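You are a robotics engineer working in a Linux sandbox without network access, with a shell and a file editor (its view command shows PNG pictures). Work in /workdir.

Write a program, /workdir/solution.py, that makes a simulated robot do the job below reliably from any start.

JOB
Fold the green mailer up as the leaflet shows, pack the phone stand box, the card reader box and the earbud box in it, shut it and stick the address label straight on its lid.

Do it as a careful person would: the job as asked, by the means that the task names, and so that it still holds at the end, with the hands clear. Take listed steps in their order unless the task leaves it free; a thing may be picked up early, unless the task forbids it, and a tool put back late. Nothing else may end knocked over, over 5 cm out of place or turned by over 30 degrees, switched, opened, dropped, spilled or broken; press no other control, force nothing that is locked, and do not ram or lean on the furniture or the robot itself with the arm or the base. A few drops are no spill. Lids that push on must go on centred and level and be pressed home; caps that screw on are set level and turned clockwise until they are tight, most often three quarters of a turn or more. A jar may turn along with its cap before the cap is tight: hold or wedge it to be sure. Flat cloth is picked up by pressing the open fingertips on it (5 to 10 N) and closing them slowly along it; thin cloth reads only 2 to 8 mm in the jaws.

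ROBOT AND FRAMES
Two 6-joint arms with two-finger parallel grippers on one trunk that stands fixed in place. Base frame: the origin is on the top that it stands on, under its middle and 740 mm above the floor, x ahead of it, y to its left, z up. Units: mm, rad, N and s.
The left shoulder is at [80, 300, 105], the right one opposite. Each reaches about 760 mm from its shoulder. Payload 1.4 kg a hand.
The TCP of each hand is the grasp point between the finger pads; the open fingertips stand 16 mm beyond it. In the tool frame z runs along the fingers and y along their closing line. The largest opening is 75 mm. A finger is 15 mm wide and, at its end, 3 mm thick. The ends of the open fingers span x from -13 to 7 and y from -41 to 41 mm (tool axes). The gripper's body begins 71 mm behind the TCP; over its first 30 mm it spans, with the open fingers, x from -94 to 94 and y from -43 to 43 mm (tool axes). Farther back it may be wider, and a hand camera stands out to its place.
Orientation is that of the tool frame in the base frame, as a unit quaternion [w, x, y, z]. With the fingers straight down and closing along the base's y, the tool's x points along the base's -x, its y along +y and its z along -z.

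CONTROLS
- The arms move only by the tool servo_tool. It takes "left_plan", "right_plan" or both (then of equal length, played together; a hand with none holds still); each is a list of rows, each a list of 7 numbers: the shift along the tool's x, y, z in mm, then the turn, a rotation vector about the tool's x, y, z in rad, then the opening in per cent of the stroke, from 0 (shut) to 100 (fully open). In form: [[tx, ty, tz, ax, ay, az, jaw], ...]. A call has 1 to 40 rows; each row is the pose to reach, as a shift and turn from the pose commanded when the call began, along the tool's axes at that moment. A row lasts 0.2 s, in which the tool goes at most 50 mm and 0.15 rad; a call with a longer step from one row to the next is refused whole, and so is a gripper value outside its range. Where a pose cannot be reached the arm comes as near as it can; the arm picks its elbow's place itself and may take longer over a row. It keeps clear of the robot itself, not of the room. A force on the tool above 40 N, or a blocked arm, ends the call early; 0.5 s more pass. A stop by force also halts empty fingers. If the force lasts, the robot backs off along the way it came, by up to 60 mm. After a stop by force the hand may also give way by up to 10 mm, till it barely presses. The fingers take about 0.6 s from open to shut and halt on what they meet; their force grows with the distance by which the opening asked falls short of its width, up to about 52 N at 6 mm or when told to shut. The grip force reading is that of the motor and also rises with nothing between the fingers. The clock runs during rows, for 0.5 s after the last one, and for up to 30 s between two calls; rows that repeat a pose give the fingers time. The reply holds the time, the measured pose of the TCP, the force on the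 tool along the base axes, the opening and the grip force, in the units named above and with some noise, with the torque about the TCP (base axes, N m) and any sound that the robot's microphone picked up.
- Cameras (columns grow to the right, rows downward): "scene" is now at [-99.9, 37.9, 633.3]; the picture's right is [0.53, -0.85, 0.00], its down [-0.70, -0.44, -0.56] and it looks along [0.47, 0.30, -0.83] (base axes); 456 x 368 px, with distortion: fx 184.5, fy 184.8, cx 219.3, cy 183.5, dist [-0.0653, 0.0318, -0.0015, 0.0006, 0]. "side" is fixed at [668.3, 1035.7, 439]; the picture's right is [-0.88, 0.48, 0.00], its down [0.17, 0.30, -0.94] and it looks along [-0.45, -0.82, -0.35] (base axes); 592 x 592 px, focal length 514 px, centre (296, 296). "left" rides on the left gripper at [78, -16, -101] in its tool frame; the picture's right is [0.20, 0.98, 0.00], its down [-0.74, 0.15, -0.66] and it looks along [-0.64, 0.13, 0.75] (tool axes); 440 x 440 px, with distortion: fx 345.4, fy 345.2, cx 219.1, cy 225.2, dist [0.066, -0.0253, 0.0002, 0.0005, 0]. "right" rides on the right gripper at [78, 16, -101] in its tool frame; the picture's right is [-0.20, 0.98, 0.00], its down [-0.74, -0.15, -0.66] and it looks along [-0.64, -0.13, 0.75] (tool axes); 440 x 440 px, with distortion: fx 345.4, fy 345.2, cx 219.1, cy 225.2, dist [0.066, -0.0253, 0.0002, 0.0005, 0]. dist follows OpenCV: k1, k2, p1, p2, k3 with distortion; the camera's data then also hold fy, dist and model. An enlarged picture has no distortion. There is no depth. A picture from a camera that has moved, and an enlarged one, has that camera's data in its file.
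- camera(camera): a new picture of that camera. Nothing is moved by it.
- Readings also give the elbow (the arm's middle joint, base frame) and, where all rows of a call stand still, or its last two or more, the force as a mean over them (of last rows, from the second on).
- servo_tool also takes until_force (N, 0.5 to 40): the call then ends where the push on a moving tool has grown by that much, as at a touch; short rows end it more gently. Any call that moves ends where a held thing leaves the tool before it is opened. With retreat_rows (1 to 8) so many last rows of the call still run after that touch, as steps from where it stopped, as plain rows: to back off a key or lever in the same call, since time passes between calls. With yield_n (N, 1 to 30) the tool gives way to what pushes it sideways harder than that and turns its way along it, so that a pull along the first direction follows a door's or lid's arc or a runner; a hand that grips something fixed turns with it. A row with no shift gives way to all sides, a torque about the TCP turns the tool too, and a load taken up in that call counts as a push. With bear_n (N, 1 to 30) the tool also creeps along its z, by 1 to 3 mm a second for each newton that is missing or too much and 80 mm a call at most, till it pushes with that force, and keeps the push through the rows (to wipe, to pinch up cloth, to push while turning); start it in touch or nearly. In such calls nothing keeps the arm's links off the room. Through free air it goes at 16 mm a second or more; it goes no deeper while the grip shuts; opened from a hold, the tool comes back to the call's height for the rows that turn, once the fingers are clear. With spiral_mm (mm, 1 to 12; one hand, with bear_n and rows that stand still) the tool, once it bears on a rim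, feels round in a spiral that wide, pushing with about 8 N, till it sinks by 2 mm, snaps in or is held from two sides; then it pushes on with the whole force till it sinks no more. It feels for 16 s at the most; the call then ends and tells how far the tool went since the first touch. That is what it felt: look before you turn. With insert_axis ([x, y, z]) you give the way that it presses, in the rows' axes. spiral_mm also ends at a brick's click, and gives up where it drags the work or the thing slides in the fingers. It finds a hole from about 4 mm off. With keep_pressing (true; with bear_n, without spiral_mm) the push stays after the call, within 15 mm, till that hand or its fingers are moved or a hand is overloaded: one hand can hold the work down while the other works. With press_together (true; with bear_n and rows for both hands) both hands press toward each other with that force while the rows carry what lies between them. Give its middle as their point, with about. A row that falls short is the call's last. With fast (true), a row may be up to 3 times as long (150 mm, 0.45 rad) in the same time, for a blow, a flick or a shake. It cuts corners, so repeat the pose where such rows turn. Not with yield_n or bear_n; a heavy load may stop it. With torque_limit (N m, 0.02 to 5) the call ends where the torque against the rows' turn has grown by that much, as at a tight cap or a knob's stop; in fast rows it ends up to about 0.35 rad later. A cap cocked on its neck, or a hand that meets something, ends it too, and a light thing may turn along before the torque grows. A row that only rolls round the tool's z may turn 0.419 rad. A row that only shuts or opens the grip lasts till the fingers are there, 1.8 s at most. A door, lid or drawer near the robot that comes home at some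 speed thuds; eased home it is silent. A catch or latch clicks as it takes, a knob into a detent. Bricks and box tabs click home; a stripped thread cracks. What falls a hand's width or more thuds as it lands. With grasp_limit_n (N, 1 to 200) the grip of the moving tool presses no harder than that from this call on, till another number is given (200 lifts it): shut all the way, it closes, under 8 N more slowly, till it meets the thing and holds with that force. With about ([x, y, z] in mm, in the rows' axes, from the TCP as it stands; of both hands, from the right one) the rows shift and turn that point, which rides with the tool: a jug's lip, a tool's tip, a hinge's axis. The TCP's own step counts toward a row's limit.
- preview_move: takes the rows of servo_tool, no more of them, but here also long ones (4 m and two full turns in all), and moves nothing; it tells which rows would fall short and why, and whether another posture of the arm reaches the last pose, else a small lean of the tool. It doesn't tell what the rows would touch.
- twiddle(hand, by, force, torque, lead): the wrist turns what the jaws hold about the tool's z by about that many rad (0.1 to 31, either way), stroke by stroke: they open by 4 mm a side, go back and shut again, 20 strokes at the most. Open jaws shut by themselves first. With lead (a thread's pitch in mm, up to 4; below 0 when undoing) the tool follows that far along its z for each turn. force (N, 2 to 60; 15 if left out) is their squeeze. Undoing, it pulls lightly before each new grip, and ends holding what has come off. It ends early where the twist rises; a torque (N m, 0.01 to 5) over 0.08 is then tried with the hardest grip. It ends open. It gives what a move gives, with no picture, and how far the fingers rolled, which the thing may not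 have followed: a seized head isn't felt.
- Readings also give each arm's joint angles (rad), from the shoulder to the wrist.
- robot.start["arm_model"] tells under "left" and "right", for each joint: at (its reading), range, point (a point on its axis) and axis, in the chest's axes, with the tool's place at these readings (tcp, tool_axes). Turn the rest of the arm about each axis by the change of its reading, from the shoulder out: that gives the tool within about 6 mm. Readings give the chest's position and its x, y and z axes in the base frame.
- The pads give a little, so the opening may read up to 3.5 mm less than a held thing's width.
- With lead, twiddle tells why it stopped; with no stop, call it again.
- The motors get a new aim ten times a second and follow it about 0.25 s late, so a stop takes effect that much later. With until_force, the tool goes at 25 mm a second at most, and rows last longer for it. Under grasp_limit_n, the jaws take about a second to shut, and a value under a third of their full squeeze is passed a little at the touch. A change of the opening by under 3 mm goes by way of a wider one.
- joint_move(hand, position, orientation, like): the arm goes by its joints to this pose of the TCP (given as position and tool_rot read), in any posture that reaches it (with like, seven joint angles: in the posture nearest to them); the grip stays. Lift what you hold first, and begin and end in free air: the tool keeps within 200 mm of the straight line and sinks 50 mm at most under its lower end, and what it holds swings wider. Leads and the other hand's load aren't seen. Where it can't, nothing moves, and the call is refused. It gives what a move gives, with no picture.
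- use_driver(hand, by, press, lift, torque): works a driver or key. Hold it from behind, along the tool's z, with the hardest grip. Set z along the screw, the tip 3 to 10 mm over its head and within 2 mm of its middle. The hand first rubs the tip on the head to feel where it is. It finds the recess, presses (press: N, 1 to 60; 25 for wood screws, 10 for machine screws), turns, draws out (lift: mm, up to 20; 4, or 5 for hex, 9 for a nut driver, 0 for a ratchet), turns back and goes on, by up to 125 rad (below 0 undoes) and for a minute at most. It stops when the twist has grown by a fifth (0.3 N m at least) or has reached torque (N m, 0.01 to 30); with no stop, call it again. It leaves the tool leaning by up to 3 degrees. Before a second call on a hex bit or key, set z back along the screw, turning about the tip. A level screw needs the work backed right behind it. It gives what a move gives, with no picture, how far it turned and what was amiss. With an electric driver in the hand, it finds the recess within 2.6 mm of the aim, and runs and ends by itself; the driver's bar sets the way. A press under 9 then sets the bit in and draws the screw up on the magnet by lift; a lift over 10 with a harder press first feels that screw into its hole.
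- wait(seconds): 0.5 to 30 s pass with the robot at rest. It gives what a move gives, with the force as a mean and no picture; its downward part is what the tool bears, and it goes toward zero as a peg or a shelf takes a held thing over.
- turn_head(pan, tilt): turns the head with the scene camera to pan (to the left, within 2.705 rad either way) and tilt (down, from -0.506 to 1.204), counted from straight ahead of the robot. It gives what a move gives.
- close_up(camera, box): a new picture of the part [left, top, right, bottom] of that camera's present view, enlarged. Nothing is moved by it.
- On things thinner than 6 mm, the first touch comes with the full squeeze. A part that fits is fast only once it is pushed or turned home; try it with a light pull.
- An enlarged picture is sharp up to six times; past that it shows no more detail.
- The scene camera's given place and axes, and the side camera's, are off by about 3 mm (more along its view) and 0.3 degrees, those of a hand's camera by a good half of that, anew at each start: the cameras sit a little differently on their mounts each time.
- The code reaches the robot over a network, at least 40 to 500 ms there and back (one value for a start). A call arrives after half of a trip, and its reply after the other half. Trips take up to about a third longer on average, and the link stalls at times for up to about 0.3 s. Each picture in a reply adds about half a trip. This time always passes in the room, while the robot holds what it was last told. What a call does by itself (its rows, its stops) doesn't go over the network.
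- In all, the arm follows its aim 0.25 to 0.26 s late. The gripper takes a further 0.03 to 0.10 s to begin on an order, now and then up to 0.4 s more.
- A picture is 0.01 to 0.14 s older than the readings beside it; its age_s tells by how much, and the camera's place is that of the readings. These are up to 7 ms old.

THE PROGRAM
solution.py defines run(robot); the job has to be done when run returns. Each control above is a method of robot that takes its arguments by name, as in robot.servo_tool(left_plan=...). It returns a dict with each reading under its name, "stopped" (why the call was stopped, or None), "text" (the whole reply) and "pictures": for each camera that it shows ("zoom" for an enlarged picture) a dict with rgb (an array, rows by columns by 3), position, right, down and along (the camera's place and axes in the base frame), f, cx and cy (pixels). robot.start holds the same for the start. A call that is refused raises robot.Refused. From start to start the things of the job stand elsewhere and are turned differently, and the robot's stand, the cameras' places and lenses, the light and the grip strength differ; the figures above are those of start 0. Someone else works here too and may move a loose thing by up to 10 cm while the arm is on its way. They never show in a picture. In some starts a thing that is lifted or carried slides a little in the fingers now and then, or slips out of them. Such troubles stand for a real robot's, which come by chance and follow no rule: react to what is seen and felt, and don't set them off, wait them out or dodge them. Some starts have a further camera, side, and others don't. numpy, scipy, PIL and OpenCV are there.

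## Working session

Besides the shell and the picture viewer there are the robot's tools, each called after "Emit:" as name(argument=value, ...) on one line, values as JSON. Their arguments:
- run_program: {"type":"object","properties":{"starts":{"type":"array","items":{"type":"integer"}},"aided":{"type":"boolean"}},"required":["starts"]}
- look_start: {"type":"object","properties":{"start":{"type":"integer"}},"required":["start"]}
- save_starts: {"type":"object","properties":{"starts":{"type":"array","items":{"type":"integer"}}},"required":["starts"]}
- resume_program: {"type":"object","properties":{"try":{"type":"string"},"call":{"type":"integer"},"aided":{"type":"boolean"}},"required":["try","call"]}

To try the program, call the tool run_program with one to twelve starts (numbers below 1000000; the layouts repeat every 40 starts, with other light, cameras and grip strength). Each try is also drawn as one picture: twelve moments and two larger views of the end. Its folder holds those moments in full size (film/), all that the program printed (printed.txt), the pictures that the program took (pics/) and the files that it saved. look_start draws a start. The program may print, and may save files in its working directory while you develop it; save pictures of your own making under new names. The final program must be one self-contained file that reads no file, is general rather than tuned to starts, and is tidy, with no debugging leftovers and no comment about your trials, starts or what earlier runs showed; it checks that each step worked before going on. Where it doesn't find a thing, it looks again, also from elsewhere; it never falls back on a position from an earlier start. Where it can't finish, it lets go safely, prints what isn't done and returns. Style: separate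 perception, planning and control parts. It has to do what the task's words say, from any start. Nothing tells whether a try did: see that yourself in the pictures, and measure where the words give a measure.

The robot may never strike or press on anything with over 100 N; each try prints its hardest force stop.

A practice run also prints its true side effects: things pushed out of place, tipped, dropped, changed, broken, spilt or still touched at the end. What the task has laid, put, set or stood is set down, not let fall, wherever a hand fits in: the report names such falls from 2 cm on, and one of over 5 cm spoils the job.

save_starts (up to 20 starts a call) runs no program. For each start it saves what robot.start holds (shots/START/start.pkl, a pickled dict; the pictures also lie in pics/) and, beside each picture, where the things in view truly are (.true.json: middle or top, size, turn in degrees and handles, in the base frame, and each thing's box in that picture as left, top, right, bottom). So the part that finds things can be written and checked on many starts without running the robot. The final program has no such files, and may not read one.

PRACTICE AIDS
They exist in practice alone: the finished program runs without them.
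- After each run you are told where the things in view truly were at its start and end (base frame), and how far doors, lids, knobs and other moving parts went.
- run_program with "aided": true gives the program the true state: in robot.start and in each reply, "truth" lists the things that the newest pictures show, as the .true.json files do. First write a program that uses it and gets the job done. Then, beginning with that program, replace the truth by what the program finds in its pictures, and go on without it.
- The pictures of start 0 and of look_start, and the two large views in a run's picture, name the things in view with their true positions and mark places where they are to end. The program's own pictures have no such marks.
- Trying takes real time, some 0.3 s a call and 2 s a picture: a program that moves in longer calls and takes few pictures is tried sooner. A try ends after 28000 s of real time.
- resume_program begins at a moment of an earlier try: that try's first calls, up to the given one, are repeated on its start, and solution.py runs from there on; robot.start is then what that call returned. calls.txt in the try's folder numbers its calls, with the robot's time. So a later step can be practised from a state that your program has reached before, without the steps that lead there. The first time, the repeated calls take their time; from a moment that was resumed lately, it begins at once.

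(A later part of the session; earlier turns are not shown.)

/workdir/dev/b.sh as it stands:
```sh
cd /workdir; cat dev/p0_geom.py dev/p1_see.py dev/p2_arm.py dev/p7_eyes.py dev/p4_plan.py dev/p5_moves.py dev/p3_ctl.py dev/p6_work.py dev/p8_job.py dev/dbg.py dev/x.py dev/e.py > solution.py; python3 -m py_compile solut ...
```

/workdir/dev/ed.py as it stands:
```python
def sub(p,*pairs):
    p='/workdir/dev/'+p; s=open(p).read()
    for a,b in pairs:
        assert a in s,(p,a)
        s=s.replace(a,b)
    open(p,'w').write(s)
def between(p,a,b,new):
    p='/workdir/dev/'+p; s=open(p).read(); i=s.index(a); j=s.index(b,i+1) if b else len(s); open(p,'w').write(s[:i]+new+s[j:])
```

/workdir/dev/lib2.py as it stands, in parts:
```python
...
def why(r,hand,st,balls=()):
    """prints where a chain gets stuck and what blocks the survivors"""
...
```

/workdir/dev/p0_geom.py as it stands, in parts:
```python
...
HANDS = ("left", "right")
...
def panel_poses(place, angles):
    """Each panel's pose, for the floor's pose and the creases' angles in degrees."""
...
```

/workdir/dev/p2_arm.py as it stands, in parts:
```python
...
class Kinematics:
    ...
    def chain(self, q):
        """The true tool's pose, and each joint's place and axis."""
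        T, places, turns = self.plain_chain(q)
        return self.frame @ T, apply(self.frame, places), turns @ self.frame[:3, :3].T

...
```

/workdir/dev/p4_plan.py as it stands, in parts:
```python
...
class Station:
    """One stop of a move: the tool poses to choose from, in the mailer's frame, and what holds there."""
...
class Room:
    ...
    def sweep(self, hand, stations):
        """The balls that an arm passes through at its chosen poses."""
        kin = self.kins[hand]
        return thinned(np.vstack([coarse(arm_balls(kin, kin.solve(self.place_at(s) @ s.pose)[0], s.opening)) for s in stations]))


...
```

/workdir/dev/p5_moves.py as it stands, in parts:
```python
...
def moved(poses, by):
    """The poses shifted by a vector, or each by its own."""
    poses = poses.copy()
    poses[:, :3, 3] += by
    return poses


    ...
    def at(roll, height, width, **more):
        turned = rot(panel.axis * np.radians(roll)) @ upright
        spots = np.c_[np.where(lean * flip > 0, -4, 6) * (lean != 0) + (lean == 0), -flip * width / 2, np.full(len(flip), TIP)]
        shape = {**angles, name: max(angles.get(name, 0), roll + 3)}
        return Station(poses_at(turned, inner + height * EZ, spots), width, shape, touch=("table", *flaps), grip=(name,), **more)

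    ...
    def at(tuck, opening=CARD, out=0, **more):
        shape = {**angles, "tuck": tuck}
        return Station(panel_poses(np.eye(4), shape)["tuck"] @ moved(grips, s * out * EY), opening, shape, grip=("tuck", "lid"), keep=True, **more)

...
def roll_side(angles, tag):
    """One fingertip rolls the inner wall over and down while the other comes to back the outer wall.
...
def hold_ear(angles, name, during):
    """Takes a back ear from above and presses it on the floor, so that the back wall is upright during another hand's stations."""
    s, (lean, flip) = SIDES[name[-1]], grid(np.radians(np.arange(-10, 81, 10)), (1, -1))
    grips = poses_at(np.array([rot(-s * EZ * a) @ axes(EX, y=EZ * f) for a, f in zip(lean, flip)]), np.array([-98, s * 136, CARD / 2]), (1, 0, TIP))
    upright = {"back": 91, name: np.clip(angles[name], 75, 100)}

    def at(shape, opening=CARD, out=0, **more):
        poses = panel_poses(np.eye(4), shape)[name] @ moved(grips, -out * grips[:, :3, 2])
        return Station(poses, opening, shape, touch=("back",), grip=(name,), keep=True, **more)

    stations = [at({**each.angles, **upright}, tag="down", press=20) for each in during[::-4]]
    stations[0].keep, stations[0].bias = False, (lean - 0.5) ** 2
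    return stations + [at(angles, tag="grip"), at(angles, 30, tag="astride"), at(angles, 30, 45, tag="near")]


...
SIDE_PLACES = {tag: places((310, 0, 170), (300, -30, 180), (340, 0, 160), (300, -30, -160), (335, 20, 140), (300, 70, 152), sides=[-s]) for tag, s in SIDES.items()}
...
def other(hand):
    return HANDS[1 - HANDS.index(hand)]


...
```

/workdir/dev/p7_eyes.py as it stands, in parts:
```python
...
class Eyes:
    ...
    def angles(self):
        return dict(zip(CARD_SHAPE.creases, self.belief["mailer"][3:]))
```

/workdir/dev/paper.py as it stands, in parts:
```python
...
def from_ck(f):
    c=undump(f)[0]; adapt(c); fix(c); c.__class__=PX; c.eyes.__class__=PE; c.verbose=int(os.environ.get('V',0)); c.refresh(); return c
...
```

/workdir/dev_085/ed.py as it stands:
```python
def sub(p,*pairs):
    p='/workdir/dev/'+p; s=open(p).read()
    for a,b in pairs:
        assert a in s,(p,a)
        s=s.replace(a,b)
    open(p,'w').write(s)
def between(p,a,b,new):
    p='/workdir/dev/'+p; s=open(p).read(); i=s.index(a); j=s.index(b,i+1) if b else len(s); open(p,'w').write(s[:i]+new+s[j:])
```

```bash
cd /workdir/dev; cat > t84.py <<'E'
from paper import *
c=from_ck('/tmp/pp/start27_raise_side_+.pkl'); r=c.room; A=c.angles
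for P in SIDE_PLACES['-'][:3]:
    rr=r.at(P)
    for h in HANDS:
        st=roll_side({**A,'back':90},'-'); why(rr,h,st)
        if st[0].pose is not None:
            for AA in (A,{**A,'inner+':20},{**A,'outer+':35},{**A,'outer+':0}):
                st=roll_side({**AA,'back':90},'-'); rr.chain(h,st)
                why(rr,other(h),hold_ear(AA,'back ear+',st),[rr.sweep(h,st)])
E
time python3 t84.py; cat p6_work.py
```

```text
  ok left 0.6 (163,39,154)
  stuck right 0 / 7 down n 20 reach 13 [('(-177,49,180)', 'inner+', -4.0), ('(-177,39,180)', 'inner+', -4.8)]
  ok right 1.6 (-177,39,180)
  ok right 1.6 (-177,39,180)
  ok right 1.6 (-177,39,180)
  stuck right 0 / 13 near n 4 reach 0 []
  ok left 0.6 (163,39,154)
  stuck right 0 / 7 down n 20 reach 9 [('(-177,49,180)', 'inner+', -4.0), ('(-177,39,180)', 'inner+', -4.8)]
  ok right 1.7 (-177,39,180)
  ok right 1.7 (-177,39,180)
  ok right 1.7 (-177,39,180)
  stuck right 0 / 13 near n 4 reach 0 []
  ok left 0.6 (163,39,154)
  stuck right 0 / 7 down n 20 reach 16 [('(-177,49,180)', 'inner+', -4.0), ('(-177,39,180)', 'inner+', -4.8)]
  ok right 1.6 (-177,39,180)
  ok right 1.5 (-177,39,180)
  ok right 1.5 (-177,39,180)
  stuck right 0 / 13 near n 4 reach 0 []


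# ----------------------------------------------------------------------------
# Control, part 2: carrying out plans
# ----------------------------------------------------------------------------

SQUEEZE = 13
PALM = (7, 0, -71)


class Hands:
    """Takes the hands through free air and along the stations of a plan."""

    def __init__(self, arms, eyes):
        self.arms, self.eyes = arms, eyes
        self.room = Room({hand: arms[hand].kin for hand in HANDS}, np.eye(4), {})
        self.angles = {}
        self.rng = np.random.default_rng(0)
        self.holder = self.carrier = self.holding = None
        self.failures = 0  # of the step at hand

    def refresh(self):
        self.room.place, self.room.things, self.angles = self.eyes.place, self.eyes.solids(), self.eyes.angles

    def expect(self, *args, **more):
        self.eyes.expect(*args, **more)
        self.refresh()

    def glance(self, hand):
        """Lines a hand up with the mailer by its own camera, and by the head's if that shows too little."""
        was = self.room.place
        if not self.eyes.track(self.eyes.hand_view(hand)) or self.eyes.belief.met.sum() < 45:
            self.eyes.track(self.eyes.head_view(apply(was, (-50, 0, 40)), 230))
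        self.refresh()
        distance, turn = gap(was, self.room.place)
        if distance + 150 * turn > 25:
            raise Trouble("the mailer has moved")

    def balls(self, hand):
        arm = self.arms[hand]
        return coarse(arm_balls(arm.kin, arm.true_q, arm.opening))

    def check(self, why):
        if why:
            raise Trouble(why)

    def way(self, hand, start, goal, openings, solids, balls, load=None):
        """Rows that lead through free air from some true joint angles to others, or None."""
        kin = self.arms[hand].kin
        way = route(kin, start, goal, openings, solids, balls, self.rng, self.room.caution, load)
        return way and [(stop - kin.departure(stop - kin.errors[:6]), np.zeros(6), jaw if load is None else 0) for stop, jaw in way]

    def travel(self, *orders):
        if not self.try_travel(*orders):
            raise Trouble("there is no free way for the hands")

    def try_travel(self, *orders):
        """Takes the first of some orders for which the ways are free, if any; each is a list of hand, true joint angles and opening."""
        solids = self.room.solids(self.angles)
        for legs in orders:
            now, ways = {hand: (self.arms[hand].true_q, self.arms[hand].opening) for hand in HANDS}, []
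            for hand, q, opening in legs:
                balls = coarse(arm_balls(self.arms[other(hand)].kin, *now[other(hand)]))
                ways.append({hand: self.way(hand, now[hand][0], q, (now[hand][1], opening), solids, [balls])})
                now[hand] = q, opening
                if not ways[-1][hand]:
                    break
            else:
                for way in ways:
                    self.pass_along(way, grasp_limit_n=200)
                return True
        return False

    def pass_along(self, way, **options):
        """Runs a way through free air, and sees that the hand ends where it leads."""
        self.check(self.arms.play(way, **options))
        for hand, rows in way.items():
            if self.arms[hand].regain():
                self.check(self.arms.play({hand: rows[-1:] * 2}))

    def leg(self, hand, station):
        return hand, self.arms[hand].kin.solve(self.room.place @ station.pose)[0], station.opening

    def legs_aside(self, hand, balls):
        """The leg that takes a hand clear of some balls, if it is not."""
        arm = self.arms[hand]
        if ball_clearance(arm_balls(arm.kin, arm.true_q[None], arm.opening), balls)[0] > 25:
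            return []
        q = np.column_stack([*grid(np.linspace(-1.6, 0.6, 12), (-0.2, 0.1, 0.4), (0.9, 1.3), (0.6, 1.1), [np.pi / 2], [0.0])])
        centres = arm_balls(arm.kin, q, arm.opening)
        free = np.minimum(clearance(centres, self.room.solids(self.angles)) + 15, robot_clearance(arm.kin, centres, [*balls, self.balls(other(hand))]))
        return [(hand, q[np.argmin(np.abs(q - arm.true_q) @ [3, 1, 1, 1, 1, 1] - free)], arm.jaw)]

    def make_way(self, hand, balls):
        self.travel(self.legs_aside(hand, balls))

    def passage(self, leg):
        """The balls that an arm passes through on the straight way to a leg's end, with room to spare."""
        arm = self.arms[leg[0]]
        return coarse(arm_balls(arm.kin, np.linspace(arm.true_q, leg[1], 6), arm.opening)) + [0, 0, 0, 15]

    def prepare(self, plan, force=PRESS):
        """Brings the hands to the start of a plan, the holder pressing."""
        work, idle = self.leg(plan.hand, plan.stations[0]), other(plan.hand)
        if plan.holder:
            hold = self.leg(idle, plan.holder[-1])
            self.travel(self.legs_aside(plan.hand, [self.passage(hold)]) + [hold, work], self.legs_aside(idle, [self.passage(work)]) + [work, hold])
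            self.glance(idle)
            self.hold(idle, plan.holder, force)
        else:
            moving = [card_balls(s.place, s.angles) for s in plan.stations if s.place is not None]
            self.travel(self.legs_aside(idle, [self.passage(work), self.room.sweep(plan.hand, plan.stations), *moving]) + [work])

    def goal(self, station, force=NO_FORCE, opening=None):
        return Goal(self.room.place_at(station) @ station.pose, station.opening if opening is None else opening, force, station.spot)

    def hold(self, hand, stations, force=PRESS):
        """Presses the mailer down, backs it or takes it by an ear."""
        if stations[-2].tag == "stop":
            self.step(hand, [self.goal(stations[-2])], step=6)
            force = 0.0
        elif stations[-2].tag == "astride":
            self.take_hold(hand, stations[-2], stations[-3], "ear")
            self.carrier, force = None, 0.0
        else:
            self.press(hand, self.room.place @ stations[-2].pose, force)
        self.holder, self.holding = hand, force
        self.trace(hand, stations[0], 0, 0)

    def let_go(self):
        hand, self.holder = self.holder, None
        if hand and self.arms[hand].opening > 0.8:
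            self.arms.move({hand: [Goal(), Goal(opening=30), Goal(self.arms[hand].aim @ shift(-45 * EZ))]}, step=15)
        elif hand:
            self.arms.move({hand: [Goal(force=-EZ * self.holding / 3), Goal(shift(14 * EZ) @ self.arms[hand].aim)]}, step=15)

    def take_hold(self, hand, astride, grip, what):
        """Goes astride a panel and shuts the fingers on it."""
        self.follow(hand, [astride])
        self.carrier = hand
        self.step(hand, [self.goal(grip, opening=8), self.goal(grip, opening=0)], step=2, hold=3, grasp_limit_n=200)
        self.trace(hand, grip, 0, 0)
        if not 0.8 < self.arms[hand].opening < 8:
            raise Trouble(f"the {what} was not gripped")

    def come_free(self):
        """After trouble: lets go of the mailer where it is and draws the hands back along their fingers."""
        self.let_go()
        hand, self.carrier = self.carrier, None
        if hand:
            self.arms.move({hand: [Goal(opening=45)]}, hold=3, grasp_limit_n=200)
        for hand in HANDS:
            arm = self.arms[hand]
            if arm.tip[2] < 75:
                self.arms.move({hand: [Goal(shift(-60 * arm.aim[:3, 2]) @ arm.aim)]}, step=12)

    def try_step(self, hand, goals, **options):
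        """Moves the working hand; the holding hand leans against its push. Returns None, or why the move ended early."""
        paths = {hand: goals}
        if self.holder:
            paths[self.holder] = [Goal(force=-EZ * self.holding - 0.5 * goal.force * [1, 1, 0]) for goal in goals]
        return self.arms.move(paths, **options)

    def step(self, hand, goals, **options):
        self.check(self.try_step(hand, goals, **options))

    def follow(self, hand, stations, most=18.0):
        """Goes along stations, pushing as hard as it takes where they say so. Returns that force and what it lacks, mm."""
        arm, effort, lag = self.arms[hand], 0.0, 0.0
        for station in stations:
            if station.push is None:
                effort = 0.0
                self.step(hand, [self.goal(station)], step=12 if station.touch and station.tag != "near" else 25)
                if station.tag == "near":
                    self.glance(hand)
                    self.step(hand, [self.goal(station)])
                    self.arms.settle([hand])
                self.trace(hand, station, effort, 0)
                continue
            push, effort = self.room.place[:3, :3] @ station.push, max(effort, 3.0 * bool(station.grip and station.push[2] > 0.2))
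            for _ in range(4 if station is stations[-1] else 2):
                goal = self.goal(station, effort * push)
                self.step(hand, [goal], step=10)
                lag = (apply(goal.pose, station.spot) - apply(arm.pose, station.spot)) @ push
                self.trace(hand, station, effort, lag)
                if abs(lag) > 1:
                    effort = np.clip(effort + 0.9 * lag / max(push @ arm.softness(station.spot) @ push, 0.8), 0, most)
                if abs(lag) < (1.5 if station is stations[-1] else 6):
                    break
        return effort, lag

    def trace(self, hand, station, effort, lag):
        pass

    def press(self, hand, T, force, spot=(1, 0, TIP)):
        """Sets the tool down at about a pose and presses there. Gives the pose at the height that it was found."""
        self.step(hand, [Goal(shift(4 * EZ) @ T), Goal(shift(-5 * EZ) @ T)], step=4, hold=1)
        height = (apply(self.arms[hand].pose, spot) - apply(T, spot))[2]
        self.trace(hand, Station(T[None], 0, {}, spot=spot, tag="feel"), force, height)
        T = shift(height * EZ) @ T
        self.step(hand, [Goal(T, force=-force * t * EZ, spot=spot) for t in (0.6, 1)])
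        return T

    def transfer(self, plan, name):
        """Carries a box from where the hand's camera finds it. Gives the pose in which it was set down."""
        hand, arm = plan.hand, self.arms[plan.hand]
        above, take, lifted, over, near, put, off = plan.stations
        place = self.room.place
        self.prepare(plan)
        source, box = self.find_again(hand, name) @ place, self.room.things[name]
        held, solids = inv(source @ take.pose), self.room.solids(self.angles)
        del solids[name]
        ends = arm.kin.solve(np.array([source @ lifted.pose, place @ over.pose]))[0]
        way = self.way(hand, *ends, [box.size[1]] * 2, solids, [self.balls(other(hand))], apply(held, box.corners))
        if not way:
            raise Trouble(f"there is no free way for the {name}")

        def still_held():
            if arm.opening < box.size[1] - 5:
                raise Trouble(f"the {name} slipped from the hand")

        self.step(hand, [Goal(shift(22 * EZ) @ source @ take.pose)])
        self.arms.settle([hand], tolerance=2)
        self.step(hand, [Goal(source @ take.pose)], step=12)
        self.step(hand, [Goal(opening=0)], hold=2, grasp_limit_n=35)
        if abs(arm.opening - box.size[1]) > 5:
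            self.step(hand, [Goal(opening=take.opening), Goal(source @ above.pose)], grasp_limit_n=200)
            raise Trouble(f"the {name} was missed")
        self.arms.move({hand: [Goal(source @ lifted.pose)]})
        still_held()
        self.arms.play({hand: way})
        still_held()
        self.arms.move({hand: [Goal(place @ over.pose), Goal(place @ near.pose)]}, step=20)
        still_held()
        self.arms.settle([hand])
        self.arms.move({hand: [Goal(place @ put.pose)]}, step=10)
        self.step(hand, [Goal(opening=put.opening)], hold=1, grasp_limit_n=200)
        self.step(hand, [Goal(place @ off.pose)], step=15)
        return place @ put.pose @ held @ box.pose

    def find_again(self, hand, name):
        """Finds a box with a hand's camera. Gives how it lies moved from where it was thought to be."""
        was = flat_pose(*self.eyes.belief[name])
        found = self.eyes.find_box(self.eyes.hand_view(hand), name)
        self.refresh()
        now = flat_pose(*self.eyes.belief[name])
        if not found or np.dot(gap(was, now), (1, 60)) > 30:
            raise Trouble(f"the {name} is not where it was")
        return now @ inv(was)

    def drag(self, plan, name):
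        """Draws a box along with the fingertips on its top."""
        hand, (_, down, *along, off) = plan.hand, plan.stations
        self.prepare(plan)
        start = shift(apply(self.find_again(hand, name), self.room.things[name].middle) - self.room.things[name].middle) @ self.room.place
        self.step(hand, [Goal(shift(12 * EZ) @ start @ down.pose)])
        self.arms.settle([hand], tolerance=2)
        start = self.press(hand, start @ down.pose, 7) @ inv(down.pose)
        pull = 3 * unit((start @ along[-1].pose - start @ down.pose)[:3, 3])
        self.step(hand, [Goal(start @ each.pose, force=pull - 7 * EZ) for each in along], step=12, hold=1)
        self.trace(hand, along[-1], 0, 0)
        self.step(hand, [Goal(start @ along[-1].pose), Goal(start @ off.pose)], step=12)
        self.eyes.belief.put(name, [*off.things[name].pose[:2, 3], yaw_of(off.things[name].pose)], [12, 12, 0.3])

    def take_wall(self, plan):
        """Grips the front wall, which stands it upright."""
        hand, (above, astride, grip) = plan.hand, plan.stations[:3]
        self.prepare(Plan(0, hand, plan.stations))
        self.glance(hand)
        self.take_hold(hand, astride, grip, "front wall")

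    def free_wall(self, plan, grip, off, above):
        self.step(plan.hand, [self.goal(grip, opening=8), self.goal(off)], step=2)
        self.step(plan.hand, [self.goal(above)])
        self.carrier = None

    def carry(self, hand, stations):
        self.step(hand, [self.goal(s, opening=0) for s in stations], step=14, turn=0.06, holding=True)
        self.trace(hand, stations[-1], 0, 0)

    def slide(self, plan):
        """Moves the mailer by its front wall."""
        self.take_wall(plan)
        self.carry(plan.hand, plan.stations[3:-2])
        self.arms.settle([plan.hand], tolerance=2)
        self.free_wall(plan, *plan.stations[-3:])
        self.expect({"front": min(self.angles["front"] + 9, 90)}, 7, plan.stations[-1].place, slip=4)

    def bend_front(self, plan, seconds):
        """Folds the front wall far over in the fingers and holds it so, that it may stay upright."""
        self.take_wall(plan)
        over, hand = plan.stations[3:-2], plan.hand
        self.carry(hand, over[:-1])
        self.arms.settle([hand], tries=2)
        self.arms.wait(seconds)
        self.trace(hand, over[-2], 0, 0)
        self.carry(hand, over[-2::-1] + over[-1:])
        self.free_wall(plan, *plan.stations[-3:])
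        self.expect({"front": 90, "front ear+": -18, "front ear-": -18}, 8, slip=4)

    def crease_back(self, plan, seconds):
        """Lifts the floor by the front wall while the other hand pins the back wall to the table."""
        hand, place = plan.hand, self.room.place
        self.take_wall(plan)
        self.room.place, self.angles = place, plan.stations[2].angles
        self.travel([self.leg(other(hand), plan.holder[-1])])
        self.hold(other(hand), plan.holder)
        up, down = ([s for s in plan.stations if s.tag == tag] for tag in ("up", "down"))
        self.carry(hand, up)
        self.arms.wait(seconds)
        self.trace(hand, up[-1], 0, 0)
        self.carry(hand, down[:1])
        self.let_go()
        self.room.place, self.angles = down[0].place, down[0].angles
        self.make_way(other(hand), [self.room.sweep(hand, down), *[card_balls(s.place, s.angles) for s in down]])
        self.room.place = place
        self.carry(hand, down[1:])
        self.free_wall(plan, *plan.stations[-3:])
        self.expect({"back": down[0].angles["back"]}, 10, slip=6)

    def pinch(self, plan, name, wanted):
        """Pinches a flap up, again and again till it should rest at the angle wanted."""
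        hand, arm = plan.hand, self.arms[plan.hand]
        self.prepare(plan)
        _, near, _, down, *lift = plan.stations
        self.follow(hand, [near])
        first, length = -1 if lift[-1].pose[2, 1] > 0 else 1, FLAPS[name][0]
        axis, most = self.room.place[:3, :3] @ PANELS[name].axis, np.degrees(gap(down.pose, lift[-1].pose)[1])
        nudge = (0, 3, 5, -2)[self.failures % 4] * outward(name)
        T, corners = self.room.place @ shift(nudge) @ down.pose, tip_corners(down.opening, first)
        inner = corners[apply(T, corners)[:, 2] < apply(T, corners)[:, 2].min() + 1].mean(0)
        middle = inner * [1, 0, 1]
        seated = self.press(hand, turn_about(apply(T, inner), -axis * CARD / down.opening) @ T, PRESS, middle)
        seated = turn_about(apply(seated, middle), axis * (rotvec(arm.pose[:3, :3] @ seated[:3, :3].T) @ axis)) @ seated
        rest, held = self.angles.get(name, 0) + self.angles.get("top" + name[-1], 0), True
        pivot = by_crease = apply(seated, inner)

        def rolled(angle, width, opening=None, share=1.0, press=PRESS):
            """The hand rolled about the inner fingertip, which bears that share more of the push than the outer one."""
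            spot = inner + first * (width - down.opening) / 2 * EY
            T = turn_about(pivot, axis * np.radians(angle)) @ seated
            return Goal(shift(pivot - apply(T, spot)) @ T, opening, -press * EZ, middle + (spot - middle) * share)

        def holds(goals, squeeze, **options):
            why = self.arms.move({hand: goals}, turn=0.1, grasp_limit_n=squeeze, **options)
            if why: print("   ", why[:90])
            self.trace(hand, down, 0, np.degrees(rotvec(arm.pose[:3, :3] @ seated[:3, :3].T) @ axis))
            return not why and arm.opening > (42 if rest < 10 else 8)

        for _ in range(4):
            reach, flat, roll = length * np.cos(np.radians(rest)), rest < 10, 3
            held = holds([rolled(3 * t, reach + 3, 0, t) for t in [0, 0, 0, *np.linspace(0, 1, 28 if flat else 6)]], 7)
            if held and flat:
                held = holds([rolled(a, arm.opening, share=t) for a, t in ((1.5, 0.5), (0, 0), (-1, -0.3))], 7, hold=3)
                pivot = pivot * EZ + apply(arm.pose, inner + first * (arm.opening + 2 - down.opening) / 2 * EY) * [1, 1, 0]
                held = held and holds([rolled(a, arm.opening + 2, share=t) for a, t in ((-1, -0.3), (-1, -0.3), (0, 0.3), (1, 1))], SQUEEZE)
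            if held:
                roll = most
                held = holds([rolled(a, arm.opening + 2) for a in np.linspace(4, most, 13)], SQUEEZE if flat else 11, hold=6)
            if held:
                rest = max(rest, rest_after(most - 10 + np.degrees(np.arccos(min((arm.opening + 5.5) / length, 1)))))
            self.arms.move({hand: [rolled(roll, FULL, FULL, press=PRESS / 2), rolled(3, FULL, press=0)]}, step=6, turn=0.1, grasp_limit_n=200)
            if not held or rest >= wanted:
                break
            pivot = by_crease - 2 * self.room.place[:3, :3] @ outward(name)
            self.step(hand, [Goal(shift(5 * EZ) @ arm.aim), Goal(shift(5 * EZ) @ rolled(3, FULL).pose), rolled(0, FULL, share=0, press=0)])
        self.step(hand, [Goal(shift(-65 * arm.aim[:3, 2]) @ arm.aim)], step=12)
        self.expect({name: rest}, 8 if held else 30, slip=4)

    def fold(self, plan, seconds, name, rest):
        """Pushes a panel along a plan, holds it there for a while, and eases it back to where it rests."""
        self.prepare(plan)
        effort, lag = self.follow(plan.hand, plan.stations[1:])
        if seconds:
            self.arms.wait(seconds)
        self.trace(plan.hand, plan.stations[-1], effort, lag)
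        pushes = [s for s in plan.stations if s.push is not None][::-1]
        last = next((s for s in pushes if s.angles[name] < rest - 5), pushes[-1])
        back = pushes[1:pushes.index(last) + 1]
        R = self.room.place[:3, :3]
        goals = [self.goal(s, R @ s.push * effort * 0.7 * max(0, s.angles[name] - rest) / (pushes[0].angles[name] - rest)) for s in back]
        self.step(plan.hand, goals + [Goal(shift(-8 * R @ last.push) @ self.room.place @ last.pose)], step=14)
        self.let_go()
        self.expect({name: rest}, 10, slip=4)

    def bend_tuck(self, plan, seconds):
        """Creases the tuck flap in the fingers."""
        hand, (above, astride, grip, *bending, loose, off) = plan.hand, plan.stations
        self.prepare(plan, 15)
        self.glance(hand)
        self.take_hold(hand, astride, grip, "tuck flap")
        self.carry(hand, bending[:4])
        self.arms.wait(seconds)
        self.carry(hand, bending[4:])
        self.step(hand, [self.goal(loose)], hold=1)
        self.step(hand, [self.goal(off)])
        self.carrier = None
        self.let_go()
        self.expect({name: off.angles.get(name, 0) for name in ("lid", "tuck")}, 8, slip=4)

    def tuck_in(self, plan, seconds):
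        """Shuts the lid with the tuck flap inside the front wall, and holds it shut for a while."""
        hand, (near, *led, shut, off) = plan.hand, plan.stations
        self.prepare(plan)
        self.follow(hand, [near])
        for station in led:
            force = -EZ * np.interp(station.angles["lid"], (0, 12, 42, 71), (2, 5, 4, 1))
            self.step(hand, [self.goal(station, force)], step=8, turn=0.08)
            if station is led[4]:
                self.arms.wait(seconds)
            self.trace(hand, station, 0, 0)
        self.step(hand, [self.goal(shut), self.goal(shut, -4 * EZ), self.goal(shut, -12 * EZ)], step=6, hold=2)
        self.arms.wait(seconds)
        self.trace(hand, shut, 0, 0)
        self.step(hand, [self.goal(shut), self.goal(off)], step=8)
        if self.holder:
            self.holder = None
            self.step(other(hand), [self.goal(plan.holder[-1])], step=9)
        self.expect({name: SHUT[name] for name in ("back", "lid", "tuck")}, 5, slip=6 if plan.holder else 15)

    def take_label(self, plan):
        """Peels the label off the feeder. Tells whether it came."""
        hand, arm, source = plan.hand, self.arms[plan.hand], self.room.place @ label_source(self.room)
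        self.prepare(Plan(0, hand, plan.stations))
        self.eyes.fit(self.eyes.hand_view(hand), "label")
        self.refresh()
        for station in plan.stations[:5]:
            station.pose = label_source(self.room) @ inv(source) @ self.room.place @ station.pose
        above, under, take, peeling, peeled = plan.stations[:5]
        self.step(hand, [self.goal(above)])
        self.arms.settle([hand])
        self.step(hand, [self.goal(under)], step=10)
        self.arms.settle([hand])
        self.step(hand, [self.goal(take, opening=16), self.goal(take)], step=3, hold=3, grasp_limit_n=200)
        self.trace(hand, take, 0, 0)
        self.step(hand, [self.goal(peeling)], step=3, hold=2)
        self.trace(hand, peeling, 0, 0)
        if apply(arm.aim, (0, 0, TIP))[2] - arm.tip[2] > 10:
            self.step(hand, [self.goal(take), self.goal(under), self.goal(above)], step=5)
            return False
        self.step(hand, [self.goal(peeled)], step=8)
        self.trace(hand, peeled, 0, 0)
        return True

    def lay_label(self, plan):
        """Lays the label on the lid, and draws the finger from under it while the other hand holds it down."""
        hand, arm, (over, *laying, loose, drawn, off) = plan.hand, self.arms[plan.hand], plan.stations[5:]
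        leg = self.leg(hand, over)
        load = apply(inv(plan.stations[2].pose) @ label_source(self.room), [(x, y, z) for x, y in rectangle(110, 102) for z in (0, -50)])
        self.make_way(other(hand), [self.room.sweep(hand, [over, *laying]), self.passage(leg) + [0, 0, 0, 50]])
        way = self.way(hand, arm.true_q, leg[1], (0, 0), self.room.solids(self.angles), [self.balls(other(hand))], load)
        if not way:
            raise Trouble("there is no free way for the label")
        self.check(self.arms.play({hand: way}))
        self.step(hand, [self.goal(laying[0])])
        self.arms.settle([hand])
        self.trace(hand, over, 0, 0)
        for station in laying[1:]:
            self.step(hand, [self.goal(station)], step=5)
            self.trace(hand, station, 0, 0)
        self.travel([self.leg(other(hand), plan.holder[-1])])
        self.hold(other(hand), plan.holder, 10)
        for station in (loose, drawn, off):
            self.step(hand, [self.goal(station)], step=5)
            self.trace(hand, station, 0, 0)
        self.let_go()

    def dab(self, plan):
        """Presses down at one station after the other."""
        hand, (above, *spots) = plan.hand, plan.stations
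        self.prepare(plan)
        self.glance(hand)
        place = self.press(hand, self.room.place @ spots[0].pose, 16) @ inv(spots[0].pose)
        goals = [Goal(shift(10 * EZ) @ place @ spots[0].pose)]
        for T in (place @ spot.pose for spot in spots[1:]):
            goals += [Goal(shift(10 * EZ) @ T), Goal(shift(4 * EZ) @ T), Goal(T), *[Goal(T, force=-14 * EZ)] * 4, Goal(T), Goal(shift(10 * EZ) @ T)]
        self.step(hand, goals + [Goal(shift(50 * EZ) @ T)], step=12)

    def seat_tabs(self, hand, T):
        """Presses a rolled wall down with the palm. The fingers hold it shut as lightly as they can, since their friction stalls it."""
        arm, clicks = self.arms[hand], self.arms.clicks

        def clicked(effort, opening, squeeze=200, hold=7):
            self.try_step(hand, [Goal(T, opening, -effort * EZ, PALM)], step=3, hold=hold, grasp_limit_n=squeeze)
            self.trace(hand, Station((inv(self.room.place) @ T)[None], 0, {}, tag="squeeze"), effort, squeeze)
            return self.arms.clicks > clicks

        for force, squeeze in ((28, 5), (31, 4), (31, 6), (33, 5)):
            effort = 14.0
            if clicked(effort, 17, hold=1):
                return True
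            for count in range(8):
                if clicked(effort, 0, squeeze):
                    return True
                if count == 1:
                    self.let_go()
                elif arm.force[2] > force - 2 and count > 1:
                    break
                effort += np.clip(1.5 * (force - arm.force[2]), 4, 12)
            if clicked(effort + 3, 0, squeeze - 1, 25) or clicked(effort + 3, 20):
                return True
        return False

    def roll(self, plan, tag):
        """Rolls an inner wall over and down. Tells whether its tabs clicked."""
        hand, (*rolling, squeeze, loose, off) = plan.hand, plan.stations
        self.prepare(plan)
        raised = next(i for i, station in enumerate(rolling) if i > 1 and station.angles["outer" + tag] > 75) + 1
        self.follow(hand, rolling[:raised], 5)
        if not self.holding:
            down = plan.holder[0]
            self.holding = down.press
            self.check(self.arms.move({self.holder: [self.goal(down, -share * down.press * EZ, 0) for share in (0.5, 1)]}, step=5, turn=0.06, hold=2))
            self.trace(self.holder, down, 0, 0)
        self.follow(hand, rolling[raised:], 12)
        self.step(hand, [self.goal(squeeze), Goal(opening=0)], step=4, hold=3, grasp_limit_n=14)
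        self.trace(hand, squeeze, 0, 0)
        doubled = 4 < self.arms[hand].opening < 22 and gap(self.arms[hand].pose, self.goal(squeeze).pose)[0] < 25
        locked = doubled and self.seat_tabs(hand, shift(-12 * EZ) @ self.goal(squeeze).pose)
        self.step(hand, [Goal(opening=loose.opening), self.goal(loose)], hold=1, grasp_limit_n=200)
        self.step(hand, [self.goal(off)])
        self.let_go()
        shape = side_at(self.angles, tag, *((90, 180) if locked else (60, 100)))
        self.expect({name: angle for name, angle in shape.items() if name[-1] == tag and "wing" not in name}, 2 if locked else 25, slip=6)
        self.expect({name: max(self.angles[name], 84 if locked else 70) for name in ("front", "back")}, 4 if locked else 10)
        return locked
real	0m0.983s
user	0m0.955s
sys	0m0.024s
```

```bash
cd /workdir/dev; cat > e1.py <<'E'
from ed import *
sub('p5_moves.py',('''        poses = panel_poses(np.eye(4), shape)[name] @ moved(grips, -out * grips[:, :3, 2])
        return Station(poses, opening, shape, touch=("back",), grip=(name,), keep=True, **more)''','''        poses = panel_poses(np.eye(4), shape)[name] @ moved(grips, -out * grips[:, :3, 2])
        return Station(poses, opening, {**shape, **brushed}, touch=("back",), grip=(name,), keep=True, **more)'''),
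('''    upright = {"back": 91, name: np.clip(angles[name], 75, 100)}
''','''    upright = {"back": 91, name: np.clip(angles[name], 75, 100)}
    brushed = {"outer" + name[-1]: min(angles["outer" + name[-1]], 50), "top" + name[-1]: 0, "inner" + name[-1]: 15}
'''))
E
python3 e1.py; (timeout 500 python3 paper.py /tmp/pp/start27_raise_side_+.pkl > /tmp/a27.txt 2>&1 & timeout 500 python3 paper.py /tmp/pp/_start4_raise_side_+.pkl > /tmp/a4.txt 2>&1; wait); cat /tmp/a27.txt /tmp/a4.txt
```

```text
    slid left [335.  20.] 140
lock_side: the tabs did not click
lock_side: the tabs did not click
FAIL lock_side failed
    slid right [ 284. -217.] -169
lock_side: the tabs did not click
    slid right [ 332. -281.] 139
lock_side: the tabs did not click
FAIL lock_side failed
```

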